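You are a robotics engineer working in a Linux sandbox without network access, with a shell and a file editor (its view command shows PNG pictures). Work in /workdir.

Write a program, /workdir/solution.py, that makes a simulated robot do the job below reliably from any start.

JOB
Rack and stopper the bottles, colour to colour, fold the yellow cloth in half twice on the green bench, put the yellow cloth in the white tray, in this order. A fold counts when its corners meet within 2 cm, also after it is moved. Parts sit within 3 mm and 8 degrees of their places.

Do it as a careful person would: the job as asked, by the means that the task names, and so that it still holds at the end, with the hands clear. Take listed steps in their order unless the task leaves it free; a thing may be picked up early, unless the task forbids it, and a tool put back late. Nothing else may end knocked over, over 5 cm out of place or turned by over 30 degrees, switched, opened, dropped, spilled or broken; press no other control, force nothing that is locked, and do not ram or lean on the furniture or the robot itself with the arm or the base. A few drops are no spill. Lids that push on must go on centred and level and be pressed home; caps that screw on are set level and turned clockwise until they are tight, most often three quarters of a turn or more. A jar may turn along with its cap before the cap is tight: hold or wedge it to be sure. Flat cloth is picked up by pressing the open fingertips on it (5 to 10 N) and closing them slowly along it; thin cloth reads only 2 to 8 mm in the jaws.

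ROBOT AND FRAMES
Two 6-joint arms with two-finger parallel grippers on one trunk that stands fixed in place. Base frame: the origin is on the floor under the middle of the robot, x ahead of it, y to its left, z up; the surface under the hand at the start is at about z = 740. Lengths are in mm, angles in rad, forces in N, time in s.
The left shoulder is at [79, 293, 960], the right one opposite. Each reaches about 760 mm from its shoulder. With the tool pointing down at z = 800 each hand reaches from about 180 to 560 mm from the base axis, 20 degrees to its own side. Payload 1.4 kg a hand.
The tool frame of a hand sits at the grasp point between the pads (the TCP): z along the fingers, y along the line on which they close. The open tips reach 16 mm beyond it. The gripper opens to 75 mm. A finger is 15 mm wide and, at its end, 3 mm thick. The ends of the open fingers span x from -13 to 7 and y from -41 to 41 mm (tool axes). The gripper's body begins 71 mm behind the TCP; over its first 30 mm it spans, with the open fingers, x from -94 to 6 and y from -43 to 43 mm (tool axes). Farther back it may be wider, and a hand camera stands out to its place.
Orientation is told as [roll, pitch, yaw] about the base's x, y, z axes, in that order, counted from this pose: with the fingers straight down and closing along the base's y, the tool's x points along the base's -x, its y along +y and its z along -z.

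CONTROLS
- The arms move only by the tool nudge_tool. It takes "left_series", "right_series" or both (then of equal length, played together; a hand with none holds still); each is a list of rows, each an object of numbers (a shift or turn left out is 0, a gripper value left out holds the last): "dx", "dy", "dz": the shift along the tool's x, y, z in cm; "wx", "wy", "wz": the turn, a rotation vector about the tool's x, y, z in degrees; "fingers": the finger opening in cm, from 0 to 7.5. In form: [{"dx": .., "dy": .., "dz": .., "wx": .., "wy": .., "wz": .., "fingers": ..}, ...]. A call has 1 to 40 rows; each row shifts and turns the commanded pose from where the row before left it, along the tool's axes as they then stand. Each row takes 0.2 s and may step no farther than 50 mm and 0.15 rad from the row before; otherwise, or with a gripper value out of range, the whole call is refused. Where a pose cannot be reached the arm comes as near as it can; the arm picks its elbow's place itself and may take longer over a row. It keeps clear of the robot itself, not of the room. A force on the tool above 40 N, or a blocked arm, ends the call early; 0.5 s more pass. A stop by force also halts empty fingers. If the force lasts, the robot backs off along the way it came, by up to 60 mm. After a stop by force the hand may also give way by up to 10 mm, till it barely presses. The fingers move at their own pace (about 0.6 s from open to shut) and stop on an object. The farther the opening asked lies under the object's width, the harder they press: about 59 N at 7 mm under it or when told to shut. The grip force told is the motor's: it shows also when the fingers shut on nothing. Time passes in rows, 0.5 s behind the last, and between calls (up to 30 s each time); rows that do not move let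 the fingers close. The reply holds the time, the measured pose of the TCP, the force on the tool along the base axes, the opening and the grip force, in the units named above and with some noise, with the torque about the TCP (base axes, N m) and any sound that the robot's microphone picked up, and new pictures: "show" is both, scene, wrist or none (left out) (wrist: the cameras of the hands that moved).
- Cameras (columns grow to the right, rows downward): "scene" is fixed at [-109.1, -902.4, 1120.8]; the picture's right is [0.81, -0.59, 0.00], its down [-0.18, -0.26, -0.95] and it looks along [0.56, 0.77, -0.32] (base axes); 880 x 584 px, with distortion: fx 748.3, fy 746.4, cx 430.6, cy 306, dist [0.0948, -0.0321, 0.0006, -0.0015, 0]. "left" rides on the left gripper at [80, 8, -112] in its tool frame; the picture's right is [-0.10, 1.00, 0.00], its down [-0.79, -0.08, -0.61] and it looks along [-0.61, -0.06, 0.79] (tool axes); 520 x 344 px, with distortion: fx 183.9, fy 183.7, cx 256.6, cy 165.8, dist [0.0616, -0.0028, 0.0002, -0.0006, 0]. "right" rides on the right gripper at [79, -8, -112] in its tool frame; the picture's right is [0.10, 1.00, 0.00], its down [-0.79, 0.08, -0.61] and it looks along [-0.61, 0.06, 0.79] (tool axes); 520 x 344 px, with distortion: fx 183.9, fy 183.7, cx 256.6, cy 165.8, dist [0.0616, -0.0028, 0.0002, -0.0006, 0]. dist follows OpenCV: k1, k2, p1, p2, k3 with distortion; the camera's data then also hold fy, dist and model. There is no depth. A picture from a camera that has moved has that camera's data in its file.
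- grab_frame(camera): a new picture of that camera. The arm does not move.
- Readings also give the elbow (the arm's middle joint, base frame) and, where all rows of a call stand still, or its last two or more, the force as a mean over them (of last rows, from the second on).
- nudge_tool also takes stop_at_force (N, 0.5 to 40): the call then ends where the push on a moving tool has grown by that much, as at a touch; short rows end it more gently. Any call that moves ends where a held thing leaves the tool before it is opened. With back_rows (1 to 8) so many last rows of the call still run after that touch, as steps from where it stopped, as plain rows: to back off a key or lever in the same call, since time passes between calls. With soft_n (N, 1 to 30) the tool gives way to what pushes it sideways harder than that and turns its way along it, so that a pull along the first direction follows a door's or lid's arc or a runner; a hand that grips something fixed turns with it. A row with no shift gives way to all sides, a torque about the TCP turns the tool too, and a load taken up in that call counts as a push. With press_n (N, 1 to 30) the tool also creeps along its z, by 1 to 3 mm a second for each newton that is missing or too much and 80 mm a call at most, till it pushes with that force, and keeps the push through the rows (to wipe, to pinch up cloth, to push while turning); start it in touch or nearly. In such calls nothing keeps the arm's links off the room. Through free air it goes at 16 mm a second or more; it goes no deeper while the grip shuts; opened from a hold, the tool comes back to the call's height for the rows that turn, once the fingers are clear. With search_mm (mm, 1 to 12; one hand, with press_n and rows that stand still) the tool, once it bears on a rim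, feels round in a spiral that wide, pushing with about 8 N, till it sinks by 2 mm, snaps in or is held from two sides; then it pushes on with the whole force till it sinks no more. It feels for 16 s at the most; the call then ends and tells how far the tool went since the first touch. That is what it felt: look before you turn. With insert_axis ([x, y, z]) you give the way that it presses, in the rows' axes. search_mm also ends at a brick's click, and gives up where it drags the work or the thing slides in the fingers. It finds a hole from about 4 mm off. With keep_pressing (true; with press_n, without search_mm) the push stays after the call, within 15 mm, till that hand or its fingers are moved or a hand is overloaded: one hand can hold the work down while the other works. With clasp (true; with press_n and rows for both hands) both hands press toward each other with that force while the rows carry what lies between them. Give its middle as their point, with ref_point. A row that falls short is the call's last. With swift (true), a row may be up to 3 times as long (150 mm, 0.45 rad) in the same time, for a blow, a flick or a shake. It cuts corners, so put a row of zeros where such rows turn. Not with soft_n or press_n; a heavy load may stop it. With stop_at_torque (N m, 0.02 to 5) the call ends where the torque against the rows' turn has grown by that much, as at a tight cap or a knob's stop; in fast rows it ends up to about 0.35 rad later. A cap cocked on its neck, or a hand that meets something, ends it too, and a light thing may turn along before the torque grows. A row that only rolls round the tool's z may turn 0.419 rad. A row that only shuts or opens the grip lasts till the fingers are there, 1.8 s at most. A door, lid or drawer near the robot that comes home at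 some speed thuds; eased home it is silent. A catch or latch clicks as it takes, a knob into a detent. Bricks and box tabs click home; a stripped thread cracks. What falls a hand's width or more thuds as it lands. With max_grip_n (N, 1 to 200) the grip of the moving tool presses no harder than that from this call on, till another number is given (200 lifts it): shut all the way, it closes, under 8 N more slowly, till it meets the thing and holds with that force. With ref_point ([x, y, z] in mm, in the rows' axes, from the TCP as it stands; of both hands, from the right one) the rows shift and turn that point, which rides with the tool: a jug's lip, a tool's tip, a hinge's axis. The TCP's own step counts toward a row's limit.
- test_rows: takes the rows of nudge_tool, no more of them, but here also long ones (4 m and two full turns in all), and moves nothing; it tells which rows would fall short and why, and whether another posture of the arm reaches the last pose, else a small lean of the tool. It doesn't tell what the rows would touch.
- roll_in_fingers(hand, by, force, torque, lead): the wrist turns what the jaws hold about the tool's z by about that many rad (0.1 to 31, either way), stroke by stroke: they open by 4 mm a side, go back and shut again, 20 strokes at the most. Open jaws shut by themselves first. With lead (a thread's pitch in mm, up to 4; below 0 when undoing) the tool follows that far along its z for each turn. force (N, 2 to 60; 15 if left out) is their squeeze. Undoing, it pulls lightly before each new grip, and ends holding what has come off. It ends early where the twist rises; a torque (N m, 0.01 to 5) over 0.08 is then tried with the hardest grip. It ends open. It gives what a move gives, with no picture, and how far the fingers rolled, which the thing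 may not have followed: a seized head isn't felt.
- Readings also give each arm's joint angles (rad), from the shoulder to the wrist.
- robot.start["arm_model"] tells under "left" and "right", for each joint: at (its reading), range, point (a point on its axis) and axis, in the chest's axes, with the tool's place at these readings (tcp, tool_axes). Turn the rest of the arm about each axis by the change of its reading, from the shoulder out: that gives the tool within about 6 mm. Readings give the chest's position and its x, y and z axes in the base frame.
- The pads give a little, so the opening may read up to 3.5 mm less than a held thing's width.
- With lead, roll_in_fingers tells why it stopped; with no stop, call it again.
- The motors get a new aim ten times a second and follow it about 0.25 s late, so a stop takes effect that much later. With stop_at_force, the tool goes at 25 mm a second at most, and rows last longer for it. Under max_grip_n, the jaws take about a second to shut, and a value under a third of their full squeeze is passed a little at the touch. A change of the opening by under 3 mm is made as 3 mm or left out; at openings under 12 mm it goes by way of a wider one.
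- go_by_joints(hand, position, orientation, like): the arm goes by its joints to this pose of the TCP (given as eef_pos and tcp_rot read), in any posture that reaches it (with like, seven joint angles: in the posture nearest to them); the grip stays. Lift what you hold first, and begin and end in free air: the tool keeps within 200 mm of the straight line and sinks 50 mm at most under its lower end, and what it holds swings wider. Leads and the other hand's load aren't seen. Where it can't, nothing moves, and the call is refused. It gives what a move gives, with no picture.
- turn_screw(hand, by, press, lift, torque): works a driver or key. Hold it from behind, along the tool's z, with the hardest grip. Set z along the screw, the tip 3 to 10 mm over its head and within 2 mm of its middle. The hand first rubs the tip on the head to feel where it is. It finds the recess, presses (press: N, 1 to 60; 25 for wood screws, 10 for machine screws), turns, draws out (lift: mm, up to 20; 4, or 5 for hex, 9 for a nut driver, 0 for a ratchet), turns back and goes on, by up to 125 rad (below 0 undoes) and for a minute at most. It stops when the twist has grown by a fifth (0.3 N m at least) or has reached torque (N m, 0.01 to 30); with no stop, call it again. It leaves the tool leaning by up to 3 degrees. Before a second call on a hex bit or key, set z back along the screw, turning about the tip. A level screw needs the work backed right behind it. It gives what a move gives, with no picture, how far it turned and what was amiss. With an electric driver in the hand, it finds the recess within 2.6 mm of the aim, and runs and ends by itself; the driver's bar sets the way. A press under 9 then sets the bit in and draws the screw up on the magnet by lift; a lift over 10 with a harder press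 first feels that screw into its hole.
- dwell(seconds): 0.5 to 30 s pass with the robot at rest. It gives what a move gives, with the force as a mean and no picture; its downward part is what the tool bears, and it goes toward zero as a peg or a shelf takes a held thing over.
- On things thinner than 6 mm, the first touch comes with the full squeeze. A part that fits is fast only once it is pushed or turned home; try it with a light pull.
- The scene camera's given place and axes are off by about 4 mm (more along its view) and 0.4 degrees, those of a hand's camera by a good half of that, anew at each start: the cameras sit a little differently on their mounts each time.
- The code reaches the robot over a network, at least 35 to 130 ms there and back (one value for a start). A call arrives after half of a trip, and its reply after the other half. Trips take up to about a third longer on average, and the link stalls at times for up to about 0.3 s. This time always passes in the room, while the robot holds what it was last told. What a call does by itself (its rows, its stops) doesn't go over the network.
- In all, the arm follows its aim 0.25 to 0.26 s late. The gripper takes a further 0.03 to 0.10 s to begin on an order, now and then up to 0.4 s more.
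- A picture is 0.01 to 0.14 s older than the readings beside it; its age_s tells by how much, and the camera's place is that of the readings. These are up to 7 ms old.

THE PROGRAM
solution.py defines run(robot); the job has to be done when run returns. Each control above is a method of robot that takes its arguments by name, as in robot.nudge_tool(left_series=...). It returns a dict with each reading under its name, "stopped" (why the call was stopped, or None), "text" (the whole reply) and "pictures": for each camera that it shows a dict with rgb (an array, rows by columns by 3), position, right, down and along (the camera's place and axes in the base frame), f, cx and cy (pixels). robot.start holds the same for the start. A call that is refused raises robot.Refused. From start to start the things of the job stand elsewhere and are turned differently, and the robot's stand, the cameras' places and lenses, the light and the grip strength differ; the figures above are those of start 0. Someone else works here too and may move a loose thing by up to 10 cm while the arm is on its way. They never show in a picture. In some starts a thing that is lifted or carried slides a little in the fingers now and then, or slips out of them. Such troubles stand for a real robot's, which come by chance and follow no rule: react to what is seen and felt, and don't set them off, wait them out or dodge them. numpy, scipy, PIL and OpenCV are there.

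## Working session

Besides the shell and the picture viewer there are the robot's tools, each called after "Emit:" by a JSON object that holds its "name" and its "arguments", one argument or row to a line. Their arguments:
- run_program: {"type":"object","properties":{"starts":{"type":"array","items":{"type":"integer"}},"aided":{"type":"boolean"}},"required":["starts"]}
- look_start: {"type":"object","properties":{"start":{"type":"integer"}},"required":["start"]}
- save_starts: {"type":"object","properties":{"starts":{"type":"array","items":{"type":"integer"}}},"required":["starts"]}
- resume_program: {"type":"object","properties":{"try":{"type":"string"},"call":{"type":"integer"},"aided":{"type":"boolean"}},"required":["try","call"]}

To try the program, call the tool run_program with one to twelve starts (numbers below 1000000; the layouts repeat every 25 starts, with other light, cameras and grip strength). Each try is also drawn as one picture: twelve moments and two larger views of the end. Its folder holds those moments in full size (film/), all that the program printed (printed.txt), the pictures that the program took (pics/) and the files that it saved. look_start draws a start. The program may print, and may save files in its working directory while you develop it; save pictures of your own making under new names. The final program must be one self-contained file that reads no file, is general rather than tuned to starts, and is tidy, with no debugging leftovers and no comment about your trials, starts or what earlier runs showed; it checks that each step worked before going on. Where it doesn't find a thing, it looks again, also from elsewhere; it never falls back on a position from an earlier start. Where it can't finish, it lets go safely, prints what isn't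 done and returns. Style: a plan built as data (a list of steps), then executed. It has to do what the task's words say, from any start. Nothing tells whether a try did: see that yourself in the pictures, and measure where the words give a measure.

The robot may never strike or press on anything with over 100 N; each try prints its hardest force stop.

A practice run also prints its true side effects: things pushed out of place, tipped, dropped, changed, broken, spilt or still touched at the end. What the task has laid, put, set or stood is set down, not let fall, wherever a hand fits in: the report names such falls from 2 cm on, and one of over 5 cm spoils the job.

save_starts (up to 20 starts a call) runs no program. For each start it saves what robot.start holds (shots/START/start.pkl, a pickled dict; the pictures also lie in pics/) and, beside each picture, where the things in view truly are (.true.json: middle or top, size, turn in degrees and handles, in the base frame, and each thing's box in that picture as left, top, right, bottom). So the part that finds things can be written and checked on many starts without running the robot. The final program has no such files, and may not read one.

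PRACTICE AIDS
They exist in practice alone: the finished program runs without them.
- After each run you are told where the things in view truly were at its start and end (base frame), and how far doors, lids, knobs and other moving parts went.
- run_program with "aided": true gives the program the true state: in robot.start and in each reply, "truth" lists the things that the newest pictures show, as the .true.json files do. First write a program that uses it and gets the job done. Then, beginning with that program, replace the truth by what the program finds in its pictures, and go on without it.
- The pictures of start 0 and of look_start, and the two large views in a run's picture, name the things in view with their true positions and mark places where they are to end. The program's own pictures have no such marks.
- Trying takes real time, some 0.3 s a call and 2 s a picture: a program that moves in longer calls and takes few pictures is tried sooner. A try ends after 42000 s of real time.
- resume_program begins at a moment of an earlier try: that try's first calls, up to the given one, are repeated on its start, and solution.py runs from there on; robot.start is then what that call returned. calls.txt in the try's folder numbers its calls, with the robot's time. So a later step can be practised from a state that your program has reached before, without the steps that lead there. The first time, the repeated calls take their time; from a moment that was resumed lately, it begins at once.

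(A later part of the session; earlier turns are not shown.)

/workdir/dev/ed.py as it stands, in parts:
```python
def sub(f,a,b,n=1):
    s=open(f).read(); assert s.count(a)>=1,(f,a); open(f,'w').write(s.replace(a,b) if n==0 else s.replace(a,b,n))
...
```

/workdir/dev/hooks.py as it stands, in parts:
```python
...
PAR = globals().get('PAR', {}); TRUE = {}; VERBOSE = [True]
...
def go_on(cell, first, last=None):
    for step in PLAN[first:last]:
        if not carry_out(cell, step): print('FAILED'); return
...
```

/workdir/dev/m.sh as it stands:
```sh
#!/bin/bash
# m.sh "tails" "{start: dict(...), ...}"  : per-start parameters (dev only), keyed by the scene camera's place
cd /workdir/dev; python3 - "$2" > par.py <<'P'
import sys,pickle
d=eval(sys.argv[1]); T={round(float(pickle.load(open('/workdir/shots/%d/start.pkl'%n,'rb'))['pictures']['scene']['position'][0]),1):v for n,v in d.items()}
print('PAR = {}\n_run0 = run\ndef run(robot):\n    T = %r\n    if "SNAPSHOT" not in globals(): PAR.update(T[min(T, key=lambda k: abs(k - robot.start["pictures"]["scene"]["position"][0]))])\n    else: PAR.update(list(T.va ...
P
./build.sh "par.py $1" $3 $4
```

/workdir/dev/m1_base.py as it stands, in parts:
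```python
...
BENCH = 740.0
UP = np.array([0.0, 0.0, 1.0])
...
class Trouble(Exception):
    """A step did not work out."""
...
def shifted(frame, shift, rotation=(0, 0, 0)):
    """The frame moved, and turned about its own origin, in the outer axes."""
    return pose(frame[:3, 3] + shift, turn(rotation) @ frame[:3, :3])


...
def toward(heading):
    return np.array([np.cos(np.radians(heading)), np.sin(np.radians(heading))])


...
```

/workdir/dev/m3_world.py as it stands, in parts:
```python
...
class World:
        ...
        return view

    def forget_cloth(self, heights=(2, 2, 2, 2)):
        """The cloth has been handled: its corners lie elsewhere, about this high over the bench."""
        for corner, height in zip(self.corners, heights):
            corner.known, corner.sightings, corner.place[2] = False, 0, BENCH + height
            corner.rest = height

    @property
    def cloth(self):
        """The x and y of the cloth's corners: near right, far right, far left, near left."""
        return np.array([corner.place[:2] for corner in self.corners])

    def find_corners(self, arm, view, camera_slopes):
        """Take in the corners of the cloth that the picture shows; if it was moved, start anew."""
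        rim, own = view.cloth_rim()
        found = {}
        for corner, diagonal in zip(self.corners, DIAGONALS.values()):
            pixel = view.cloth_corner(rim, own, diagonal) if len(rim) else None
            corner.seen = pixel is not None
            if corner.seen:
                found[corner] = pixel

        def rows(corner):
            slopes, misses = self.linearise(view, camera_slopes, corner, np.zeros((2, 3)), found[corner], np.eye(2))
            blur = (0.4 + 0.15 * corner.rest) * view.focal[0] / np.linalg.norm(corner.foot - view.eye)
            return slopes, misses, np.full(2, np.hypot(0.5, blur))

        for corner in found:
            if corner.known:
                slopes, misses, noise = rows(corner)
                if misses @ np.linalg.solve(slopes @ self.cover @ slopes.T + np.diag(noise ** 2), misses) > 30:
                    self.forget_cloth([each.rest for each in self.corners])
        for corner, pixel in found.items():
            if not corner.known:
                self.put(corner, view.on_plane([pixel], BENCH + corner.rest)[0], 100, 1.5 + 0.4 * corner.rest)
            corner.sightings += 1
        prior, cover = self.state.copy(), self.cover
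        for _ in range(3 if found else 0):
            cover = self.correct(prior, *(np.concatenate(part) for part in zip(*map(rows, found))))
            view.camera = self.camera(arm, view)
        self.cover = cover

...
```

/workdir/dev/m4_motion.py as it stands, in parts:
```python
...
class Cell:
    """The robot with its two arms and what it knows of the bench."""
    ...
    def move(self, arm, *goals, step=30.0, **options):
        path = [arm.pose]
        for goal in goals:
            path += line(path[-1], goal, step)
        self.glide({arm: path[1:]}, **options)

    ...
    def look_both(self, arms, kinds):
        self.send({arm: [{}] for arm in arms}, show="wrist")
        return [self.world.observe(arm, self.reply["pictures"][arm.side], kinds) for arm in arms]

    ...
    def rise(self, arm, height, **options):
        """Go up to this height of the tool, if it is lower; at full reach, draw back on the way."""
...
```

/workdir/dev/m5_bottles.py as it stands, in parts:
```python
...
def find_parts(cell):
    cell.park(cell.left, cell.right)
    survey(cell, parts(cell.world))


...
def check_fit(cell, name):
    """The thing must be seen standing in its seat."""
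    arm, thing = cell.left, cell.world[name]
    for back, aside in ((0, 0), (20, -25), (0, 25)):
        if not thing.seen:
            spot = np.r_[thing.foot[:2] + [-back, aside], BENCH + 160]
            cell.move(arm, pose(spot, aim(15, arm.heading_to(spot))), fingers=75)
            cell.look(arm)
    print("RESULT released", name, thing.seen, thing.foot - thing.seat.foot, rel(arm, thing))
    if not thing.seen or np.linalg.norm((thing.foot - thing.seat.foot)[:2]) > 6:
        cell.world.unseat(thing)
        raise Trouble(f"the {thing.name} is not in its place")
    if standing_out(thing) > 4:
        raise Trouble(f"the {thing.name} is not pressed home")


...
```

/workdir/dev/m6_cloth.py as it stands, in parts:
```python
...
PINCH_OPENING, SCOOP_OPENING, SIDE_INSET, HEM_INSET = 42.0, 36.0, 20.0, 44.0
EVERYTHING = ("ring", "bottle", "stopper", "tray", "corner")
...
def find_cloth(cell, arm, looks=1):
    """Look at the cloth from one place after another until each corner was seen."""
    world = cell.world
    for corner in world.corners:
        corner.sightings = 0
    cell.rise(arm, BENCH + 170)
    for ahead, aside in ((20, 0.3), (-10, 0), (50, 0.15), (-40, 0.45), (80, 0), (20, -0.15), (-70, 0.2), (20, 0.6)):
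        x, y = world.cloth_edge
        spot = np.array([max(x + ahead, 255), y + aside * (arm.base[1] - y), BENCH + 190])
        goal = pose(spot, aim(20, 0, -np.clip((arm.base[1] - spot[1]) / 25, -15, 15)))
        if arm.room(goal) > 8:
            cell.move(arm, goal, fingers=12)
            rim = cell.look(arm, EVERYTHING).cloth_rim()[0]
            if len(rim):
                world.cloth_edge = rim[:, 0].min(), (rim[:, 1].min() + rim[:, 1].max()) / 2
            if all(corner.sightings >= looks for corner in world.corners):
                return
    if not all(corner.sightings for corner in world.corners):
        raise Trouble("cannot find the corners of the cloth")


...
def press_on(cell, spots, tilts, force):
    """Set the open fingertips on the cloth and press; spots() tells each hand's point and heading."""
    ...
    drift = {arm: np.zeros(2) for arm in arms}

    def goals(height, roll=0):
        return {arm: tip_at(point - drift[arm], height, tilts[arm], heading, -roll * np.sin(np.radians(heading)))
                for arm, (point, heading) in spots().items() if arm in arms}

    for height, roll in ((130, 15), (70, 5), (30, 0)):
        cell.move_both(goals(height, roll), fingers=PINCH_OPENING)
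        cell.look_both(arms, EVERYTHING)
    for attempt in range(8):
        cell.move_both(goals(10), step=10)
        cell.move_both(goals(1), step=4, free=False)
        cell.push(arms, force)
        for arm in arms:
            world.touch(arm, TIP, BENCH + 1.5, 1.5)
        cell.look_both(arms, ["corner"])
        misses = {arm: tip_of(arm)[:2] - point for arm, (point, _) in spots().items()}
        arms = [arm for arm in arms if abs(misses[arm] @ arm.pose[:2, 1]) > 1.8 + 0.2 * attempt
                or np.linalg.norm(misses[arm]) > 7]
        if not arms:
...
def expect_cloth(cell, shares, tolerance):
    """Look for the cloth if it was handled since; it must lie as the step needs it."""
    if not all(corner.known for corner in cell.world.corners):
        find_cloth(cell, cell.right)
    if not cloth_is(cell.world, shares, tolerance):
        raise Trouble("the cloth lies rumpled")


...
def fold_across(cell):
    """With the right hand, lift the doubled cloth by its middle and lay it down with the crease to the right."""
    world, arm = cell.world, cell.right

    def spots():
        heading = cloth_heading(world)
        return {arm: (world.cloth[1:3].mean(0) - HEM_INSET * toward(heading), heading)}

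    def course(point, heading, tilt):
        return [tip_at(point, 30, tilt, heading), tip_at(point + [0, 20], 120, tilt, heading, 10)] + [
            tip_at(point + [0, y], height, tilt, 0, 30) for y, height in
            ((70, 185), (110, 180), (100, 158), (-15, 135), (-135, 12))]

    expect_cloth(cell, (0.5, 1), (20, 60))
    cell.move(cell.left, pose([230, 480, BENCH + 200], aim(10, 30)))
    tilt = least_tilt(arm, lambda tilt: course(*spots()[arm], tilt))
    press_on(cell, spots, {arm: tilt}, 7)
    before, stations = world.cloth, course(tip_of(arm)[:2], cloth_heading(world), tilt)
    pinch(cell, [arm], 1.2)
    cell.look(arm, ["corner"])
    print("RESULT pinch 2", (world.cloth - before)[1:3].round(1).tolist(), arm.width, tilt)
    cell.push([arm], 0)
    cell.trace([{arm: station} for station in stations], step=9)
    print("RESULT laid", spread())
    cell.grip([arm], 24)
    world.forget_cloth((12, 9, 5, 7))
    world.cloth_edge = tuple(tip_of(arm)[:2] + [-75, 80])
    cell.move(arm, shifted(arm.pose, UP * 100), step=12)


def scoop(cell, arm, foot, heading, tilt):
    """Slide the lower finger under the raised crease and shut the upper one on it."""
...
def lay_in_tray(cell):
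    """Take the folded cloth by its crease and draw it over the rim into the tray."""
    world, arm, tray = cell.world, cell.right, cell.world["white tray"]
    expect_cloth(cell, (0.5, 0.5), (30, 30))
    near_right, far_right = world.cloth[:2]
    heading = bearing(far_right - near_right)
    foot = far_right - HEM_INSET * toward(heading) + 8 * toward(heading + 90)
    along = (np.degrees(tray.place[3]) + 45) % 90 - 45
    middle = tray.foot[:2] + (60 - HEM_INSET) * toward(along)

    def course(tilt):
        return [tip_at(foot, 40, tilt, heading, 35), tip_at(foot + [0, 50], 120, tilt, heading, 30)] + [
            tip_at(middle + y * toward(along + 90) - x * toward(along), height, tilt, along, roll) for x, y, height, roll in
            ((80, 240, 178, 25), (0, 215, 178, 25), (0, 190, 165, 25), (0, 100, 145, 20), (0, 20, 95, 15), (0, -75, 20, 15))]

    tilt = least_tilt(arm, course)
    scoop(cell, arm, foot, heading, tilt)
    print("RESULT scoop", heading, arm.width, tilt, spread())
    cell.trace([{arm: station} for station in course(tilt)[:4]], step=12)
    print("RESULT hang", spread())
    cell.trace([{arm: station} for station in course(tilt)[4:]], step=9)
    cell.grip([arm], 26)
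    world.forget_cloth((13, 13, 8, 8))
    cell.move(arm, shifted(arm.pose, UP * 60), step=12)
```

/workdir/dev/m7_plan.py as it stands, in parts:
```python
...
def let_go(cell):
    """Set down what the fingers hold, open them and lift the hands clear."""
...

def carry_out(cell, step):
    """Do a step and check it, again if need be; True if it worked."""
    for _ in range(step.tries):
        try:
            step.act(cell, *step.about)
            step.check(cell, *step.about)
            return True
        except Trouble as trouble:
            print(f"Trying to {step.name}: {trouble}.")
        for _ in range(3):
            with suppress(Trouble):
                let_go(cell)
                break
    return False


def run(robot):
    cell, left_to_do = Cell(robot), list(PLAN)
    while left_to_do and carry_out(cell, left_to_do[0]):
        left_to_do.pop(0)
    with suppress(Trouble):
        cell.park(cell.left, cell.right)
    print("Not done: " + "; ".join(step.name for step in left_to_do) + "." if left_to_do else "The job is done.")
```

```bash
cd /workdir/dev; cat ed.py; cp m6_cloth.py old/m6_036.py; cp m7_plan.py old/m7_036.py; python3 - <<'E'
from ed import *
sub('m6_cloth.py','''    world.forget_cloth((13, 13, 8, 8))
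    cell.move(arm, shifted(arm.pose, UP * 60), step=12)''','''    world.forget_cloth((13, 13, 8, 8))
    cell.rise(arm, BENCH + 100, step=12)''')
sub('m6_cloth.py','''    cell.move(arm, shifted(arm.pose, UP * 100), step=12)


def scoop''','''    cell.rise(arm, BENCH + 125, step=12)


def scoop''')
sub('m6_cloth.py','''        cell.look_both(arms, EVERYTHING)
    for attempt''','''        cell.look_both(arms, EVERYTHING)
        if not world.cloth_known:
            raise Trouble("the cloth has moved")
    for attempt''')
sub('m6_cloth.py','''    if not all(corner.known for corner in cell.world.corners):
        find_cloth(cell, cell.right)''','''    if not cell.world.cloth_known:
        find_cloth(cell, cell.right)''')
sub('m6_cloth.py','''    world = cell.world
    near_right, far_right, far_left, near_left = world.cloth
    world.flat_size''','''    world = cell.world
    if not (world.cloth_known and world["white tray"].known):
        raise Trouble("the cloth or the tray was not found")
    near_right, far_right, far_left, near_left = world.cloth
    world.flat_size''')
sub('m3_world.py','''    def find_corners(''','''    @property
    def cloth_known(self):
        return all(corner.known for corner in self.corners)

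    def find_corners(''')
sub('m5_bottles.py','''    arm, thing = cell.left, cell.world[name]
    for back, aside''','''    arm, thing = cell.left, cell.world[name]
    if thing.seat is None:
        raise Trouble(f"the {thing.name} is not in its place yet")
    for back, aside''')
s=open('m7_plan.py').read()
a=s.index('def carry_out'); b=s.index('def run(')
s=s[:a]+'''def attempt(cell, action, step):
    """Run a step's action or its check; after trouble, say so and let go. True if there was none."""
    try:
        action(cell, *step.about)
        return True
    except Trouble as trouble:
        print(f"Trying to {step.name}: {trouble}.")
    for _ in range(3):
        with suppress(Trouble):
            let_go(cell)
            break
    return False


def carry_out(cell, step):
    """Do a step until its check finds it done; True if it is."""
    for _ in range(step.tries):
        attempt(cell, step.act, step)
        if attempt(cell, step.check, step):
            return True
    return False


'''+s[b:]
open('m7_plan.py','w').write(s)
sub('m6_cloth.py','''world.cloth[1:3].mean(0) - HEM_INSET * toward(heading)''','''world.cloth[1:3].mean(0) - PAR.get('hem', HEM_INSET) * toward(heading)''')
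sub('m6_cloth.py','''    press_on(cell, spots, {arm: tilt}, 7)''','''    tilt = PAR.get('tilt', tilt)
    press_on(cell, spots, {arm: tilt}, PAR.get('force', 7))''')
E
cat > c1.py <<'E'
def main(robot):
    cell = Cell(robot); find_parts(cell); go_on(cell, 7)
E
ls ../shots; ./m.sh c1.py "{s: dict(hem=(38,56)[s%2]) for s in range(3,15)}"
```

```text
def sub(f,a,b,n=1):
    s=open(f).read(); assert s.count(a)>=1,(f,a); open(f,'w').write(s.replace(a,b) if n==0 else s.replace(a,b,n))
def between(f,a,b,new):
    s=open(f).read(); i=s.index(a); j=s.index(b,i+1) if b else len(s); open(f,'w').write(s[:i]+new+s[j:])
0
1
10
11
12
13
14
2
3
4
5
6
7
8
9
1831 ../solution.py
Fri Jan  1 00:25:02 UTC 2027
```

Emit:
{"name": "run_program", "arguments": {
  "starts": [3,4,5,6,7,8,9,10,11,12,13,14],
  "aided": true
}}

```text
start 3: the program ran to its end; ended at 196 s after 90 calls; force stops 0; side effects: none; picture: runs/037_start3/film.png
truly, at the start (base frame, mm): bottle rack middle [440.0, 210.0, 753.0], turned -90.0 degrees; red density bottle middle [641.0, 131.0, 783.0], turned -86.0 degrees; red stopper middle [566.0, 198.0, 765.0], turned -86.0 degrees; blue density bottle middle [631.0, 275.0, 783.0], turned -86.0 degrees; blue stopper middle [571.0, 126.0, 765.0], turned -86.0 degrees; black density bottle middle [636.0, 203.0, 783.0], turned -86.0 degrees; black stopper middle [561.0, 270.0, 765.0], turned -86.0 degrees; yellow cloth middle [514.0, -110.0, 741.0], its own corners [[367.0, -276.0, 741.0], [664.0, -279.0, 742.0], [662.0, 60.0, 741.0], [364.0, 56.0, 746.0]], 100% lying open; green bench top [520.0, -110.0, 740.0], turned -90.0 degrees; cloth tray top [510.0, -440.0, 744.0], turned -90.0 degrees
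truly, at the end (base frame, mm): bottle rack middle [440.0, 210.0, 753.0], turned -90.0 degrees; red density bottle middle [641.0, 131.0, 783.0], turned -86.0 degrees; red stopper middle [566.0, 198.0, 765.0], turned -86.0 degrees; blue density bottle middle [631.0, 275.0, 783.0], turned -86.0 degrees; blue stopper middle [571.0, 126.0, 765.0], turned -86.0 degrees; black density bottle middle [636.0, 203.0, 783.0], turned -86.0 degrees; black stopper middle [561.0, 270.0, 765.0], turned -86.0 degrees; yellow cloth middle [504.0, -445.0, 750.0], its own corners [[582.0, -377.0, 746.0], [579.0, -378.0, 745.0], [590.0, -374.0, 747.0], [578.0, -372.0, 747.0]], 26% lying open; green bench top [520.0, -110.0, 740.0], turned -90.0 degrees; cloth tray top [510.0, -440.0, 744.0], turned -90.0 degrees; white tray middle [510.0, -440.0, 752.0], turned -90.0 degrees

start 4: the program ran to its end; ended at 198 s after 92 calls; force stops 0; side effects: none; picture: runs/037_start4/film.png
truly, at the start (base frame, mm): bottle rack middle [440.0, 260.0, 753.0], turned -90.0 degrees; red density bottle middle [624.0, 176.0, 783.0], turned -89.0 degrees; red stopper middle [553.0, 247.0, 765.0], turned -89.0 degrees; blue density bottle middle [622.0, 320.0, 783.0], turned -89.0 degrees; blue stopper middle [554.0, 175.0, 765.0], turned -89.0 degrees; black density bottle middle [623.0, 248.0, 783.0], turned -89.0 degrees; black stopper middle [552.0, 319.0, 765.0], turned -89.0 degrees; yellow cloth middle [514.0, -60.0, 741.0], its own corners [[367.0, -226.0, 741.0], [664.0, -229.0, 742.0], [662.0, 110.0, 741.0], [364.0, 106.0, 746.0]], 100% lying open; green bench top [520.0, -60.0, 740.0], turned -90.0 degrees; cloth tray top [510.0, -390.0, 744.0], turned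 -90.0 degrees
truly, at the end (base frame, mm): bottle rack middle [440.0, 260.0, 753.0], turned -90.0 degrees; red density bottle middle [624.0, 176.0, 783.0], turned -89.0 degrees; red stopper middle [553.0, 247.0, 765.0], turned -89.0 degrees; blue density bottle middle [622.0, 320.0, 783.0], turned -89.0 degrees; blue stopper middle [554.0, 175.0, 765.0], turned -89.0 degrees; black density bottle middle [623.0, 248.0, 783.0], turned -89.0 degrees; black stopper middle [552.0, 319.0, 765.0], turned -89.0 degrees; yellow cloth middle [499.0, -406.0, 750.0], its own corners [[563.0, -323.0, 745.0], [578.0, -342.0, 745.0], [597.0, -345.0, 745.0], [511.0, -328.0, 748.0]], 28% lying open; green bench top [520.0, -60.0, 740.0], turned -90.0 degrees; cloth tray top [510.0, -390.0, 744.0], turned -90.0 degrees; white tray middle [510.0, -390.0, 752.0], turned -90.0 degrees
truly, parts that move: chest of test sheets this monday drawer slides from 0 (shut) to 260 (open) mm: 0 at the start, 0 to 0 on the way, 0 at the end

start 5: the program ran to its end; ended at 205 s after 100 calls; force stops 0; side effects: none; picture: runs/037_start5/film.png
truly, at the start (base frame, mm): bottle rack middle [440.0, 360.0, 753.0], turned -90.0 degrees; red density bottle middle [620.0, 288.0, 783.0], turned -90.0 degrees; red stopper middle [550.0, 360.0, 765.0], turned -90.0 degrees; blue density bottle middle [620.0, 432.0, 783.0], turned -90.0 degrees; blue stopper middle [550.0, 288.0, 765.0], turned -90.0 degrees; black density bottle middle [620.0, 360.0, 783.0], turned -90.0 degrees; black stopper middle [550.0, 432.0, 765.0], turned -90.0 degrees; yellow cloth middle [514.0, 40.0, 741.0], its own corners [[367.0, -126.0, 741.0], [664.0, -129.0, 742.0], [662.0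, 210.0, 741.0], [364.0, 206.0, 746.0]], 100% lying open; green bench top [520.0, 40.0, 740.0], turned -90.0 degrees; cloth tray top [510.0, -290.0, 744.0], turned -90.0 degrees; white tray middle [510.0, -290.0, 752.0], turned -90.0 degrees
truly, at the end (base frame, mm): bottle rack middle [440.0, 360.0, 753.0], turned -90.0 degrees; red density bottle middle [620.0, 288.0, 783.0], turned -90.0 degrees; red stopper middle [550.0, 360.0, 765.0], turned -90.0 degrees; blue density bottle middle [620.0, 432.0, 783.0], turned -90.0 degrees; blue stopper middle [550.0, 288.0, 765.0], turned -90.0 degrees; black density bottle middle [620.0, 360.0, 783.0], turned -90.0 degrees; black stopper middle [550.0, 432.0, 765.0], turned -90.0 degrees; yellow cloth middle [503.0, -302.0, 754.0], its own corners [[561.0, -228.0, 746.0], [560.0, -233.0, 745.0], [573.0, -236.0, 745.0], [555.0, -228.0, 749.0]], 21% lying open; green bench top [520.0, 40.0, 740.0], turned -90.0 degrees; cloth tray top [510.0, -290.0, 744.0], turned -90.0 degrees; white tray middle [510.0, -290.0, 752.0], turned -90.0 degrees; bottle tray middle [590.0, 360.0, 748.0], turned -90.0 degrees; density bottle leaflet middle [784.0, -31.0, 873.0], turned -89.0 degrees
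truly, parts that move: chest of test sheets this monday drawer slides from 0 (shut) to 260 (open) mm: 0 at the start, 0 to 0 on the way, 0 at the end; chest of test sheets this tuesday drawer slides from 0 (shut) to 260 (open) mm: 0 at the start, 0 to 0 on the way, 0 at the end

start 6: the program ran to its end; ended at 206 s after 98 calls; force stops 0; side effects: none; picture: runs/037_start6/film.png
truly, at the start (base frame, mm): bottle rack middle [440.0, 310.0, 753.0], turned -90.0 degrees; red density bottle middle [626.0, 231.0, 783.0], turned -89.0 degrees; red stopper middle [555.0, 303.0, 765.0], turned -89.0 degrees; blue density bottle middle [624.0, 375.0, 783.0], turned -89.0 degrees; blue stopper middle [556.0, 231.0, 765.0], turned -89.0 degrees; black density bottle middle [625.0, 303.0, 783.0], turned -89.0 degrees; black stopper middle [554.0, 375.0, 765.0], turned -89.0 degrees; yellow cloth middle [514.0, -10.0, 741.0], its own corners [[367.0, -176.0, 741.0], [664.0, -179.0, 742.0], [662.0, 160.0, 741.0], [364.0, 156.0, 746.0]], 100% lying open; green bench top [520.0, -10.0, 740.0], turned -90.0 degrees; cloth tray top [510.0, -340.0, 744.0], turned -90.0 degrees; white tray middle [510.0, -340.0, 752.0], turned -90.0 degrees
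truly, at the end (base frame, mm): bottle rack middle [440.0, 310.0, 753.0], turned -90.0 degrees; red density bottle middle [626.0, 231.0, 783.0], turned -89.0 degrees; red stopper middle [555.0, 303.0, 765.0], turned -89.0 degrees; blue density bottle middle [624.0, 375.0, 783.0], turned -89.0 degrees; blue stopper middle [556.0, 231.0, 765.0], turned -89.0 degrees; black density bottle middle [625.0, 303.0, 783.0], turned -89.0 degrees; yellow cloth middle [503.0, -343.0, 748.0], its own corners [[583.0, -276.0, 746.0], [584.0, -279.0, 745.0], [593.0, -278.0, 749.0], [590.0, -277.0, 747.0]], 27% lying open; green bench top [520.0, -10.0, 740.0], turned -90.0 degrees; cloth tray top [510.0, -340.0, 744.0], turned -90.0 degrees; white tray middle [510.0, -340.0, 752.0], turned -90.0 degrees; bottle tray middle [595.0, 303.0, 748.0], turned -89.0 degrees
truly, parts that move: chest of test sheets this monday drawer slides from 0 (shut) to 260 (open) mm: 0 at the start, 0 to 0 on the way, 0 at the end

start 7: the program ran to its end; ended at 223 s after 106 calls; force stops 0; side effects: none; picture: runs/037_start7/film.png
truly, at the start (base frame, mm): bottle rack middle [440.0, 360.0, 753.0], turned -90.0 degrees; red density bottle middle [622.0, 281.0, 783.0], turned -92.0 degrees; red stopper middle [554.0, 355.0, 765.0], turned -92.0 degrees; blue density bottle middle [626.0, 425.0, 783.0], turned -92.0 degrees; blue stopper middle [552.0, 284.0, 765.0], turned -92.0 degrees; black density bottle middle [624.0, 353.0, 783.0], turned -92.0 degrees; black stopper middle [556.0, 427.0, 765.0], turned -92.0 degrees; yellow cloth middle [514.0, 40.0, 741.0], its own corners [[367.0, -126.0, 741.0], [664.0, -129.0, 742.0], [662.0, 210.0, 741.0],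 [364.0, 206.0, 746.0]], 100% lying open; green bench top [520.0, 40.0, 740.0], turned -90.0 degrees; cloth tray top [510.0, -290.0, 744.0], turned -90.0 degrees; white tray middle [510.0, -290.0, 752.0], turned -90.0 degrees
truly, at the end (base frame, mm): bottle rack middle [440.0, 360.0, 753.0], turned -90.0 degrees; red density bottle middle [622.0, 281.0, 783.0], turned -92.0 degrees; blue density bottle middle [626.0, 425.0, 783.0], turned -92.0 degrees; blue stopper middle [552.0, 284.0, 765.0], turned -92.0 degrees; black density bottle middle [624.0, 353.0, 783.0], turned -92.0 degrees; black stopper middle [556.0, 427.0, 765.0], turned -92.0 degrees; yellow cloth middle [494.0, -296.0, 750.0], its own corners [[552.0, -209.0, 745.0], [570.0, -225.0, 745.0], [581.0, -227.0, 745.0], [551.0, -210.0, 747.0]], 27% lying open; green bench top [520.0, 40.0, 740.0], turned -90.0 degrees; cloth tray top [510.0, -290.0, 744.0], turned -90.0 degrees; white tray middle [510.0, -290.0, 752.0], turned -90.0 degrees; bottle tray middle [594.0, 354.0, 748.0], turned -92.0 degrees
truly, parts that move: chest of test sheets this tuesday drawer slides from 0 (shut) to 260 (open) mm: 0 at the start, 0 to 0 on the way, 0 at the end

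start 8: the program ran to its end; ended at 222 s after 108 calls; force stops 0; side effects: none; picture: runs/037_start8/film.png
truly, at the start (base frame, mm): bottle rack middle [440.0, 210.0, 753.0], turned -90.0 degrees; red density bottle middle [632.0, 119.0, 783.0], turned -90.0 degrees; red stopper middle [562.0, 191.0, 765.0], turned -90.0 degrees; blue density bottle middle [631.0, 263.0, 783.0], turned -90.0 degrees; blue stopper middle [562.0, 119.0, 765.0], turned -90.0 degrees; black density bottle middle [632.0, 191.0, 783.0], turned -90.0 degrees; black stopper middle [561.0, 263.0, 765.0], turned -90.0 degrees; yellow cloth middle [514.0, -110.0, 741.0], its own corners [[367.0, -276.0, 741.0], [664.0, -279.0, 742.0], [662.0, 60.0, 741.0], [364.0, 56.0, 746.0]], 100% lying open; green bench top [520.0, -110.0, 740.0], turned -90.0 degrees; cloth tray top [510.0, -440.0, 744.0], turned -90.0 degrees
truly, at the end (base frame, mm): bottle rack middle [440.0, 210.0, 753.0], turned -90.0 degrees; red density bottle middle [632.0, 119.0, 783.0], turned -90.0 degrees; red stopper middle [562.0, 191.0, 765.0], turned -90.0 degrees; blue density bottle middle [631.0, 263.0, 783.0], turned -90.0 degrees; blue stopper middle [562.0, 119.0, 765.0], turned -90.0 degrees; black density bottle middle [632.0, 191.0, 783.0], turned -90.0 degrees; black stopper middle [561.0, 263.0, 765.0], turned -90.0 degrees; yellow cloth middle [501.0, -444.0, 749.0], its own corners [[578.0, -374.0, 746.0], [587.0, -384.0, 745.0], [586.0, -376.0, 749.0], [584.0, -376.0, 748.0]], 26% lying open; green bench top [520.0, -110.0, 740.0], turned -90.0 degrees; cloth tray top [510.0, -440.0, 744.0], turned -90.0 degrees; white tray middle [510.0, -440.0, 752.0], turned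 -90.0 degrees

start 9: the program ran to its end; ended at 194 s after 92 calls; force stops 0; side effects: none; picture: runs/037_start9/film.png
truly, at the start (base frame, mm): bottle rack middle [440.0, 310.0, 753.0], turned -90.0 degrees; red density bottle middle [639.0, 221.0, 783.0], turned -87.0 degrees; red stopper middle [565.0, 289.0, 765.0], turned -87.0 degrees; blue density bottle middle [631.0, 365.0, 783.0], turned -87.0 degrees; blue stopper middle [569.0, 217.0, 765.0], turned -87.0 degrees; black density bottle middle [635.0, 293.0, 783.0], turned -87.0 degrees; black stopper middle [561.0, 361.0, 765.0], turned -87.0 degrees; yellow cloth middle [514.0, -10.0, 741.0], its own corners [[367.0, -176.0, 741.0], [664.0, -179.0, 742.0], [662.0, 160.0, 741.0], [364.0, 156.0, 746.0]], 100% lying open; green bench top [520.0, -10.0, 740.0], turned -90.0 degrees; cloth tray top [510.0, -340.0, 744.0], turned -90.0 degrees
truly, at the end (base frame, mm): bottle rack middle [440.0, 310.0, 753.0], turned -90.0 degrees; red density bottle middle [639.0, 221.0, 783.0], turned -87.0 degrees; red stopper middle [565.0, 289.0, 765.0], turned -87.0 degrees; blue density bottle middle [631.0, 365.0, 783.0], turned -87.0 degrees; blue stopper middle [569.0, 217.0, 765.0], turned -87.0 degrees; black density bottle middle [635.0, 293.0, 783.0], turned -87.0 degrees; black stopper middle [561.0, 361.0, 765.0], turned -87.0 degrees; yellow cloth middle [508.0, -342.0, 749.0], its own corners [[586.0, -278.0, 746.0], [588.0, -282.0, 745.0], [599.0, -276.0, 747.0], [588.0, -272.0, 747.0]], 27% lying open; green bench top [520.0, -10.0, 740.0], turned -90.0 degrees; cloth tray top [510.0, -340.0, 744.0], turned -90.0 degrees; white tray middle [510.0, -340.0, 752.0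], turned -90.0 degrees
truly, parts that move: chest of test sheets this monday drawer slides from 0 (shut) to 260 (open) mm: 0 at the start, 0 to 0 on the way, 0 at the end

start 10: the program ran to its end; ended at 208 s after 98 calls; force stops 0; side effects: none; picture: runs/037_start10/film.png
truly, at the start (base frame, mm): bottle rack middle [440.0, 260.0, 753.0], turned -90.0 degrees; red density bottle middle [639.0, 187.0, 783.0], turned -89.0 degrees; red stopper middle [567.0, 257.0, 765.0], turned -89.0 degrees; blue density bottle middle [635.0, 331.0, 783.0], turned -89.0 degrees; blue stopper middle [569.0, 185.0, 765.0], turned -89.0 degrees; black density bottle middle [637.0, 259.0, 783.0], turned -89.0 degrees; black stopper middle [565.0, 329.0, 765.0], turned -89.0 degrees; yellow cloth middle [514.0, -60.0, 741.0], its own corners [[367.0, -226.0, 741.0], [664.0, -229.0, 742.0], [662.0, 110.0, 741.0], [364.0, 106.0, 746.0]], 100% lying open; green bench top [520.0, -60.0, 740.0], turned -90.0 degrees; cloth tray top [510.0, -390.0, 744.0], turned -90.0 degrees; white tray middle [510.0, -390.0, 752.0], turned -90.0 degrees
truly, at the end (base frame, mm): bottle rack middle [440.0, 260.0, 753.0], turned -90.0 degrees; red density bottle middle [639.0, 187.0, 783.0], turned -89.0 degrees; red stopper middle [567.0, 257.0, 765.0], turned -89.0 degrees; blue density bottle middle [635.0, 331.0, 783.0], turned -89.0 degrees; blue stopper middle [569.0, 185.0, 765.0], turned -89.0 degrees; black density bottle middle [637.0, 259.0, 783.0], turned -89.0 degrees; yellow cloth middle [513.0, -396.0, 748.0], its own corners [[582.0, -318.0, 746.0], [588.0, -326.0, 745.0], [601.0, -330.0, 748.0], [593.0, -322.0, 745.0]], 27% lying open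; green bench top [520.0, -60.0, 740.0], turned -90.0 degrees; cloth tray top [510.0, -390.0, 744.0], turned -90.0 degrees; white tray middle [510.0, -390.0, 752.0], turned -90.0 degrees

start 11: the program ran to its end; ended at 200 s after 96 calls; force stops 0; side effects: none; picture: runs/037_start11/film.png
truly, at the start (base frame, mm): bottle rack middle [440.0, 260.0, 753.0], turned -90.0 degrees; red density bottle middle [630.0, 167.0, 783.0], turned -89.0 degrees; red stopper middle [559.0, 238.0, 765.0], turned -89.0 degrees; blue density bottle middle [627.0, 311.0, 783.0], turned -89.0 degrees; blue stopper middle [560.0, 166.0, 765.0], turned -89.0 degrees; black density bottle middle [629.0, 239.0, 783.0], turned -89.0 degrees; black stopper middle [557.0, 310.0, 765.0], turned -89.0 degrees; yellow cloth middle [514.0, -60.0, 741.0], its own corners [[367.0, -226.0, 741.0], [664.0, -229.0, 742.0], [662.0, 110.0, 741.0], [364.0, 106.0, 746.0]], 100% lying open; green bench top [520.0, -60.0, 740.0], turned -90.0 degrees; cloth tray top [510.0, -390.0, 744.0], turned -90.0 degrees
truly, at the end (base frame, mm): bottle rack middle [440.0, 260.0, 753.0], turned -90.0 degrees; red density bottle middle [630.0, 167.0, 783.0], turned -89.0 degrees; red stopper middle [559.0, 238.0, 765.0], turned -89.0 degrees; blue density bottle middle [627.0, 311.0, 783.0], turned -89.0 degrees; blue stopper middle [560.0, 166.0, 765.0], turned -89.0 degrees; black density bottle middle [629.0, 239.0, 783.0], turned -89.0 degrees; black stopper middle [557.0, 310.0, 765.0], turned -89.0 degrees; yellow cloth middle [516.0, -395.0, 754.0], its own corners [[585.0, -317.0, 745.0], [532.0, -367.0, 745.0], [603.0, -342.0, 745.0], [589.0, -321.0, 745.0]],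 24% lying open; green bench top [520.0, -60.0, 740.0], turned -90.0 degrees; cloth tray top [510.0, -390.0, 744.0], turned -90.0 degrees; white tray middle [510.0, -390.0, 752.0], turned -90.0 degrees

start 12: the program ran to its end; ended at 204 s after 96 calls; force stops 0; side effects: none; picture: runs/037_start12/film.png
truly, at the start (base frame, mm): bottle rack middle [440.0, 260.0, 753.0], turned -90.0 degrees; red density bottle middle [644.0, 195.0, 783.0], turned -89.0 degrees; red stopper middle [573.0, 266.0, 765.0], turned -89.0 degrees; blue density bottle middle [642.0, 339.0, 783.0], turned -89.0 degrees; blue stopper middle [574.0, 194.0, 765.0], turned -89.0 degrees; black density bottle middle [643.0, 267.0, 783.0], turned -89.0 degrees; black stopper middle [572.0, 338.0, 765.0], turned -89.0 degrees; yellow cloth middle [514.0, -60.0, 741.0], its own corners [[367.0, -226.0, 741.0], [664.0, -229.0, 742.0], [662.0, 110.0, 741.0], [364.0, 106.0, 746.0]], 100% lying open; green bench top [520.0, -60.0, 740.0], turned -90.0 degrees; cloth tray top [510.0, -390.0, 744.0], turned -90.0 degrees
truly, at the end (base frame, mm): bottle rack middle [440.0, 260.0, 753.0], turned -90.0 degrees; red density bottle middle [644.0, 195.0, 783.0], turned -89.0 degrees; red stopper middle [573.0, 266.0, 765.0], turned -89.0 degrees; blue density bottle middle [642.0, 339.0, 783.0], turned -89.0 degrees; blue stopper middle [574.0, 194.0, 765.0], turned -89.0 degrees; black density bottle middle [643.0, 267.0, 783.0], turned -89.0 degrees; black stopper middle [572.0, 338.0, 765.0], turned -89.0 degrees; yellow cloth middle [504.0, -391.0, 748.0], its own corners [[584.0, -324.0, 746.0], [581.0, -324.0, 745.0], [592.0, -323.0, 750.0], [588.0, -324.0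, 748.0]], 27% lying open; green bench top [520.0, -60.0, 740.0], turned -90.0 degrees; cloth tray top [510.0, -390.0, 744.0], turned -90.0 degrees; white tray middle [510.0, -390.0, 752.0], turned -90.0 degrees

start 13: the program ran to its end; ended at 199 s after 92 calls; force stops 0; side effects: none; picture: runs/037_start13/film.png
truly, at the start (base frame, mm): bottle rack middle [440.0, 260.0, 753.0], turned -90.0 degrees; red density bottle middle [637.0, 188.0, 783.0], turned -92.0 degrees; red stopper middle [570.0, 263.0, 765.0], turned -92.0 degrees; blue density bottle middle [643.0, 332.0, 783.0], turned -92.0 degrees; blue stopper middle [567.0, 191.0, 765.0], turned -92.0 degrees; black density bottle middle [640.0, 260.0, 783.0], turned -92.0 degrees; black stopper middle [573.0, 335.0, 765.0], turned -92.0 degrees; yellow cloth middle [514.0, -60.0, 741.0], its own corners [[367.0, -226.0, 741.0], [664.0, -229.0, 742.0], [662.0, 110.0, 741.0], [364.0, 106.0, 746.0]], 100% lying open; green bench top [520.0, -60.0, 740.0], turned -90.0 degrees; cloth tray top [510.0, -390.0, 744.0], turned -90.0 degrees
truly, at the end (base frame, mm): bottle rack middle [440.0, 260.0, 753.0], turned -90.0 degrees; red density bottle middle [637.0, 188.0, 783.0], turned -92.0 degrees; red stopper middle [570.0, 263.0, 765.0], turned -92.0 degrees; blue density bottle middle [643.0, 332.0, 783.0], turned -92.0 degrees; blue stopper middle [567.0, 191.0, 765.0], turned -92.0 degrees; black density bottle middle [640.0, 260.0, 783.0], turned -92.0 degrees; black stopper middle [573.0, 335.0, 765.0], turned -92.0 degrees; yellow cloth middle [507.0, -400.0, 751.0], its own corners [[577.0, -323.0, 747.0], [577.0, -326.0, 745.0], [589.0, -333.0, 748.0],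 [581.0, -330.0, 747.0]], 25% lying open; green bench top [520.0, -60.0, 740.0], turned -90.0 degrees; cloth tray top [510.0, -390.0, 744.0], turned -90.0 degrees; white tray middle [510.0, -390.0, 752.0], turned -90.0 degrees

start 14: the program ran to its end; ended at 223 s after 104 calls; force stops 0; side effects: none; picture: runs/037_start14/film.png
truly, at the start (base frame, mm): bottle rack middle [440.0, 160.0, 753.0], turned -90.0 degrees; red density bottle middle [626.0, 81.0, 783.0], turned -91.0 degrees; red stopper middle [557.0, 154.0, 765.0], turned -91.0 degrees; blue density bottle middle [627.0, 225.0, 783.0], turned -91.0 degrees; blue stopper middle [556.0, 82.0, 765.0], turned -91.0 degrees; black density bottle middle [627.0, 153.0, 783.0], turned -91.0 degrees; black stopper middle [557.0, 226.0, 765.0], turned -91.0 degrees; yellow cloth middle [514.0, -160.0, 741.0], its own corners [[367.0, -326.0, 741.0], [664.0, -329.0, 742.0], [662.0, 10.0, 741.0], [364.0, 6.0, 746.0]], 100% lying open; green bench top [520.0, -160.0, 740.0], turned -90.0 degrees; cloth tray top [510.0, -490.0, 744.0], turned -90.0 degrees
truly, at the end (base frame, mm): bottle rack middle [440.0, 160.0, 753.0], turned -90.0 degrees; red density bottle middle [626.0, 81.0, 783.0], turned -91.0 degrees; red stopper middle [557.0, 154.0, 765.0], turned -91.0 degrees; blue density bottle middle [627.0, 225.0, 783.0], turned -91.0 degrees; blue stopper middle [556.0, 82.0, 765.0], turned -91.0 degrees; black density bottle middle [627.0, 153.0, 783.0], turned -91.0 degrees; black stopper middle [557.0, 226.0, 765.0], turned -91.0 degrees; yellow cloth middle [503.0, -497.0, 748.0], its own corners [[583.0, -430.0, 746.0], [580.0, -430.0, 745.0], [592.0, -432.0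, 749.0], [588.0, -430.0, 748.0]], 26% lying open; green bench top [520.0, -160.0, 740.0], turned -90.0 degrees; cloth tray top [510.0, -490.0, 744.0], turned -90.0 degrees; white tray middle [510.0, -490.0, 752.0], turned -90.0 degrees
```

```bash
cd /workdir/dev; cat > c.sh <<'E'
#!/bin/bash
# one line per start for cloth runs
python3 - "$@" <<'P'
import sys,glob,re
for r in sys.argv[1:]:
  for d in sorted(glob.glob('/workdir/runs/%s*'%r), key=lambda d:int(d.split('start')[1])):
    t=open(d+'/printed.txt').read().replace('np.float64',''); o=[d.split('/')[-1].replace('_start','/')]
    m=re.search(r'RESULT (\{.*\})',t); o.append(m.group(1).replace("'",'').replace(' ','') if m else '')
    for m in re.finditer(r'RESULT half.*rel \[\[(-?\d+),(-?\d+),.*?\],\[(-?\d+),(-?\d+),.*?\],\[(-?\d+),(-?\d+)',t):
        v=list(map(int,m.groups())); o.append('f1 R%d,%d L%d,%d'%(v[2]-v[0],v[3]-v[1],v[4],v[5]))
    for m in re.finditer(r'RESULT pinch 2 \[\[(\S+), (\S+)\], \[(\S+), (\S+)\]\] (\S+)',t): o.append('p2 %.0f,%.0f w%s'%((float(m[1])+float(m[3]))/2,(float(m[2])-float(m[4]))/2,m[5]))
    for k in ('quarter','scoop','end'):
        for m in re.finditer(r'RESULT %s(.*)rel (\S+) FAR (\d+)'%k,t):
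            o.append('%s %s'%(k[0].upper(),m[3])+(' '+re.sub(r',-?\d+\]',']',m[2])[1:-1] if k!='scoop' else '')+(' h%.0f'%float(re.search(r'\] (\S+) at',m[1])[1]) if k=='quarter' else ''))
    o+= [l[:110] for l in t.split('\n') if re.search('^Trying|Error|^Not done|FAILED|MOVED',l)][:5]
    print(' | '.join(o))
P
E
chmod +x c.sh; ./c.sh 037
```

```text
037/3 | {hem:56} | f1 R7,-1 L2,1 | p2 6,23 w3.1 | Q 9 [-5,-3],[-1,-8],[4,-1] h-16 | S 12 | E 12 [4,-5],[1,-6],[12,-2]
037/4 | {hem:38} | f1 R3,-3 L3,-1 | p2 5,22 w2.2 | Q 85 [51,-5],[71,-29],[83,-18] h-12 | S 95 | E 88 [52,5],[67,-14],[86,-17]
037/5 | {hem:56} | f1 R3,-3 L3,-2 | p2 -6,13 w2.7 | Q 27 [3,-5],[14,-15],[25,-10] h3 | S 30 | E 20 [6,0],[5,-5],[18,-8]
037/6 | {hem:38} | f1 R7,-3 L3,0 | p2 8,22 w3.2 | Q 11 [-7,0],[-1,-8],[1,2] h-15 | S 14 | E 11 [-7,1],[-6,-2],[3,-1]
037/7 | {hem:56} | f1 R6,-2 L4,1 | p2 -9,18 w2.9 | Q 32 [11,-7],[19,-16],[31,-9] h1 | S 39 | E 35 [1,1],[19,-15],[30,-17]
037/8 | {hem:38} | f1 R7,0 L1,2 | p2 9,22 w3.4 | Q 24 [-2,2],[9,-19],[2,2] h-9 | S 24 | E 13 [-6,2],[3,-8],[2,0]
037/9 | {hem:56} | f1 R4,-3 L5,-1 | p2 4,22 w3.2 | Q 10 [-3,-5],[1,-10],[5,-4] h-19 | S 9 | E 13 [-2,-6],[0,-10],[11,-4]
037/10 | {hem:38} | f1 R5,-2 L1,1 | p2 8,21 w6.1 | Q 16 [-11,3],[-5,-8],[4,-3] h-13 | S 21 | E 23 [-11,4],[-5,-4],[8,-8]
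037/11 | {hem:56} | f1 R4,-3 L3,0 | p2 -10,19 w2.8 | Q 26 [13,-6],[19,-17],[19,-9] h5 | S 25 | E 75 [-4,4],[-57,-46],[14,-21]
037/12 | {hem:38} | f1 R5,-2 L3,0 | p2 8,23 w3.1 | Q 10 [-6,-1],[-1,-7],[2,2] h-14 | S 8 | E 12 [-4,0],[-7,0],[4,1]
037/13 | {hem:56} | f1 R8,-2 L2,0 | p2 5,21 w2.9 | Q 11 [-3,-2],[-1,-9],[2,1] h-13 | S 23 | E 16 [-4,7],[-4,4],[8,-3]
037/14 | {hem:38} | f1 R6,-2 L3,1 | p2 8,23 w3.0 | Q 13 [-5,-1],[0,-10],[4,2] h-14 | S 17 | E 13 [-5,0],[-8,0],[4,-2]
```

```bash
cd /workdir/dev
grep -n "=====\|RESULT" ../runs/037_start7/printed.txt | cut -c1-120; grep -A12 "===== fold the cloth in half again" ../runs/037_start7/printed.txt | cut -c1-160; python3 - <<'E'
import pickle
L=pickle.load(open('/workdir/runs/037_start7/log.pkl','rb'))
for e in L:
    if e[0]=='send' and e[2]['right_grip_width']<8: print(e[1], e[2]['right_grip_width'], e[2]['right_finger_force'], e[2]['left_grip_width'],e[2]['left_finger_force'])
E
```

```text
1:RESULT {'hem': 56}
14:===== find the cloth and the tray
36:RESULT flat [295.2 336.4] 0.175698870612905 [ 505.2 -291.1  740.2   -0. ]
37:===== fold the cloth in half
64:RESULT pinch 1 [[16.5, -3.6], [-18.0, 0.2], [-18.3, 1.4], [16.1, 2.9]] 2.2 1.9
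85:RESULT half [146.8 342.1] 0.23818556907122002 at [423 210 741] rel [[-2,-336,0],[4,-338,4],[4,1,2]] FAR 339
86:===== fold the cloth in half again
117:RESULT pinch 2 [[-7.6, 17.6], [-9.9, -18.0]] 2.9 10
123:RESULT laid at [391  67 742] rel [[11,-8,0],[19,-17,-1],[32,-9,-1]] FAR 33
152:RESULT quarter [144.6 169.1] 0.9370275003243336 at [391  67 742] rel [[11,-7,0],[19,-16,-1],[31,-9,-1]] FAR 32
153:===== put the cloth in the white tray
163:RESULT scoop 2.3290423753470955 2.4 10 at [392  65 743] rel [[10,-6,-1],[18,-15,-2],[36,-15,-2]] FAR 39
166:RESULT hang at [547 -57 759] rel [[1,-2,-5],[14,-16,4],[27,-4,20]] FAR 36
176:RESULT end 372 1.0 at [ 551 -210  747] rel [[1,1,-2],[19,-15,-2],[30,-17,-2]] FAR 35
===== fold the cloth in half again
#50 103s move<fold_across:1561<attempt:1677 L[228.6 479.9 940.2] t10 w75.0 F[-2. -3. -1.] 
#51 105s move_both<press_on:1455<fold_across:1564 R[372.6  38.8 889.5] t10 w41.9 F[-1.  0.  1.] 
#52 106s look_both<press_on:1456<fold_across:1564 R[372.5  38.9 889.5] t10 w41.9 F[-4. -3. -1.] 
   seen XXXXXXXXX. [ 281 -130    8] *[ 425 -131    5] *[426 211   2] [277 212   9] corr [-0.1  1.4 -0.7] [0.  0.2 0.2] 
#53 108s move_both<press_on:1455<fold_across:1564 R[370.7  38.7 826. ] t10 w41.9 F[ 0. -0.  2.] 
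#54 108s look_both<press_on:1456<fold_across:1564 R[370.7  38.6 825.9] t10 w41.9 F[-0. -0.  1.] 
   seen .XX.X.XXX. [ 281 -130    9] *[ 425 -131    5] *[426 211   3] [277 212   9] corr [-0.1 -0.6 -0.2] [-0.1 -0.  -0.1] 
#55 110s move_both<press_on:1455<fold_across:1564 R[370.   39.6 784.7] t10 w41.9 F[-1. -0.  2.] 
#56 111s look_both<press_on:1456<fold_across:1564 R[369.8  39.6 784.8] t10 w41.9 F[ 0. -1.  1.] 
   seen ..X.XXX.X. [ 281 -130    9] *[ 425 -131    5] *[426 211   3] [277 212   9] corr [ 1.1 -1.1 -0.3] [-0.1 -0.  -0.1] 
#57 112s move_both<press_on:1460<fold_across:1564 R[370.8  37.7 766.6] t10 w41.9 F[-3. -2.  3.] 
#58 114s move_both<press_on:1461<fold_across:1564 R[369.9  39.2 760.1] t10 w41.8 F[-5. -5.  4.] 
35 1.9 55.0 2.2 55.1
36 1.9 55.1 2.2 54.5
37 1.9 55.4 2.2 54.6
38 1.9 55.1 2.2 55.1
39 1.9 55.1 2.2 55.1
68 2.9 55.1 75.0 0.0
69 2.9 54.9 75.0 0.1
70 2.9 54.5 75.0 0.0
71 2.9 54.9 75.0 0.0
72 2.9 55.0 75.0 0.0
99 2.4 54.7 75.0 0.0
100 2.2 54.9 75.0 0.1
101 2.2 54.5 75.0 0.1
```

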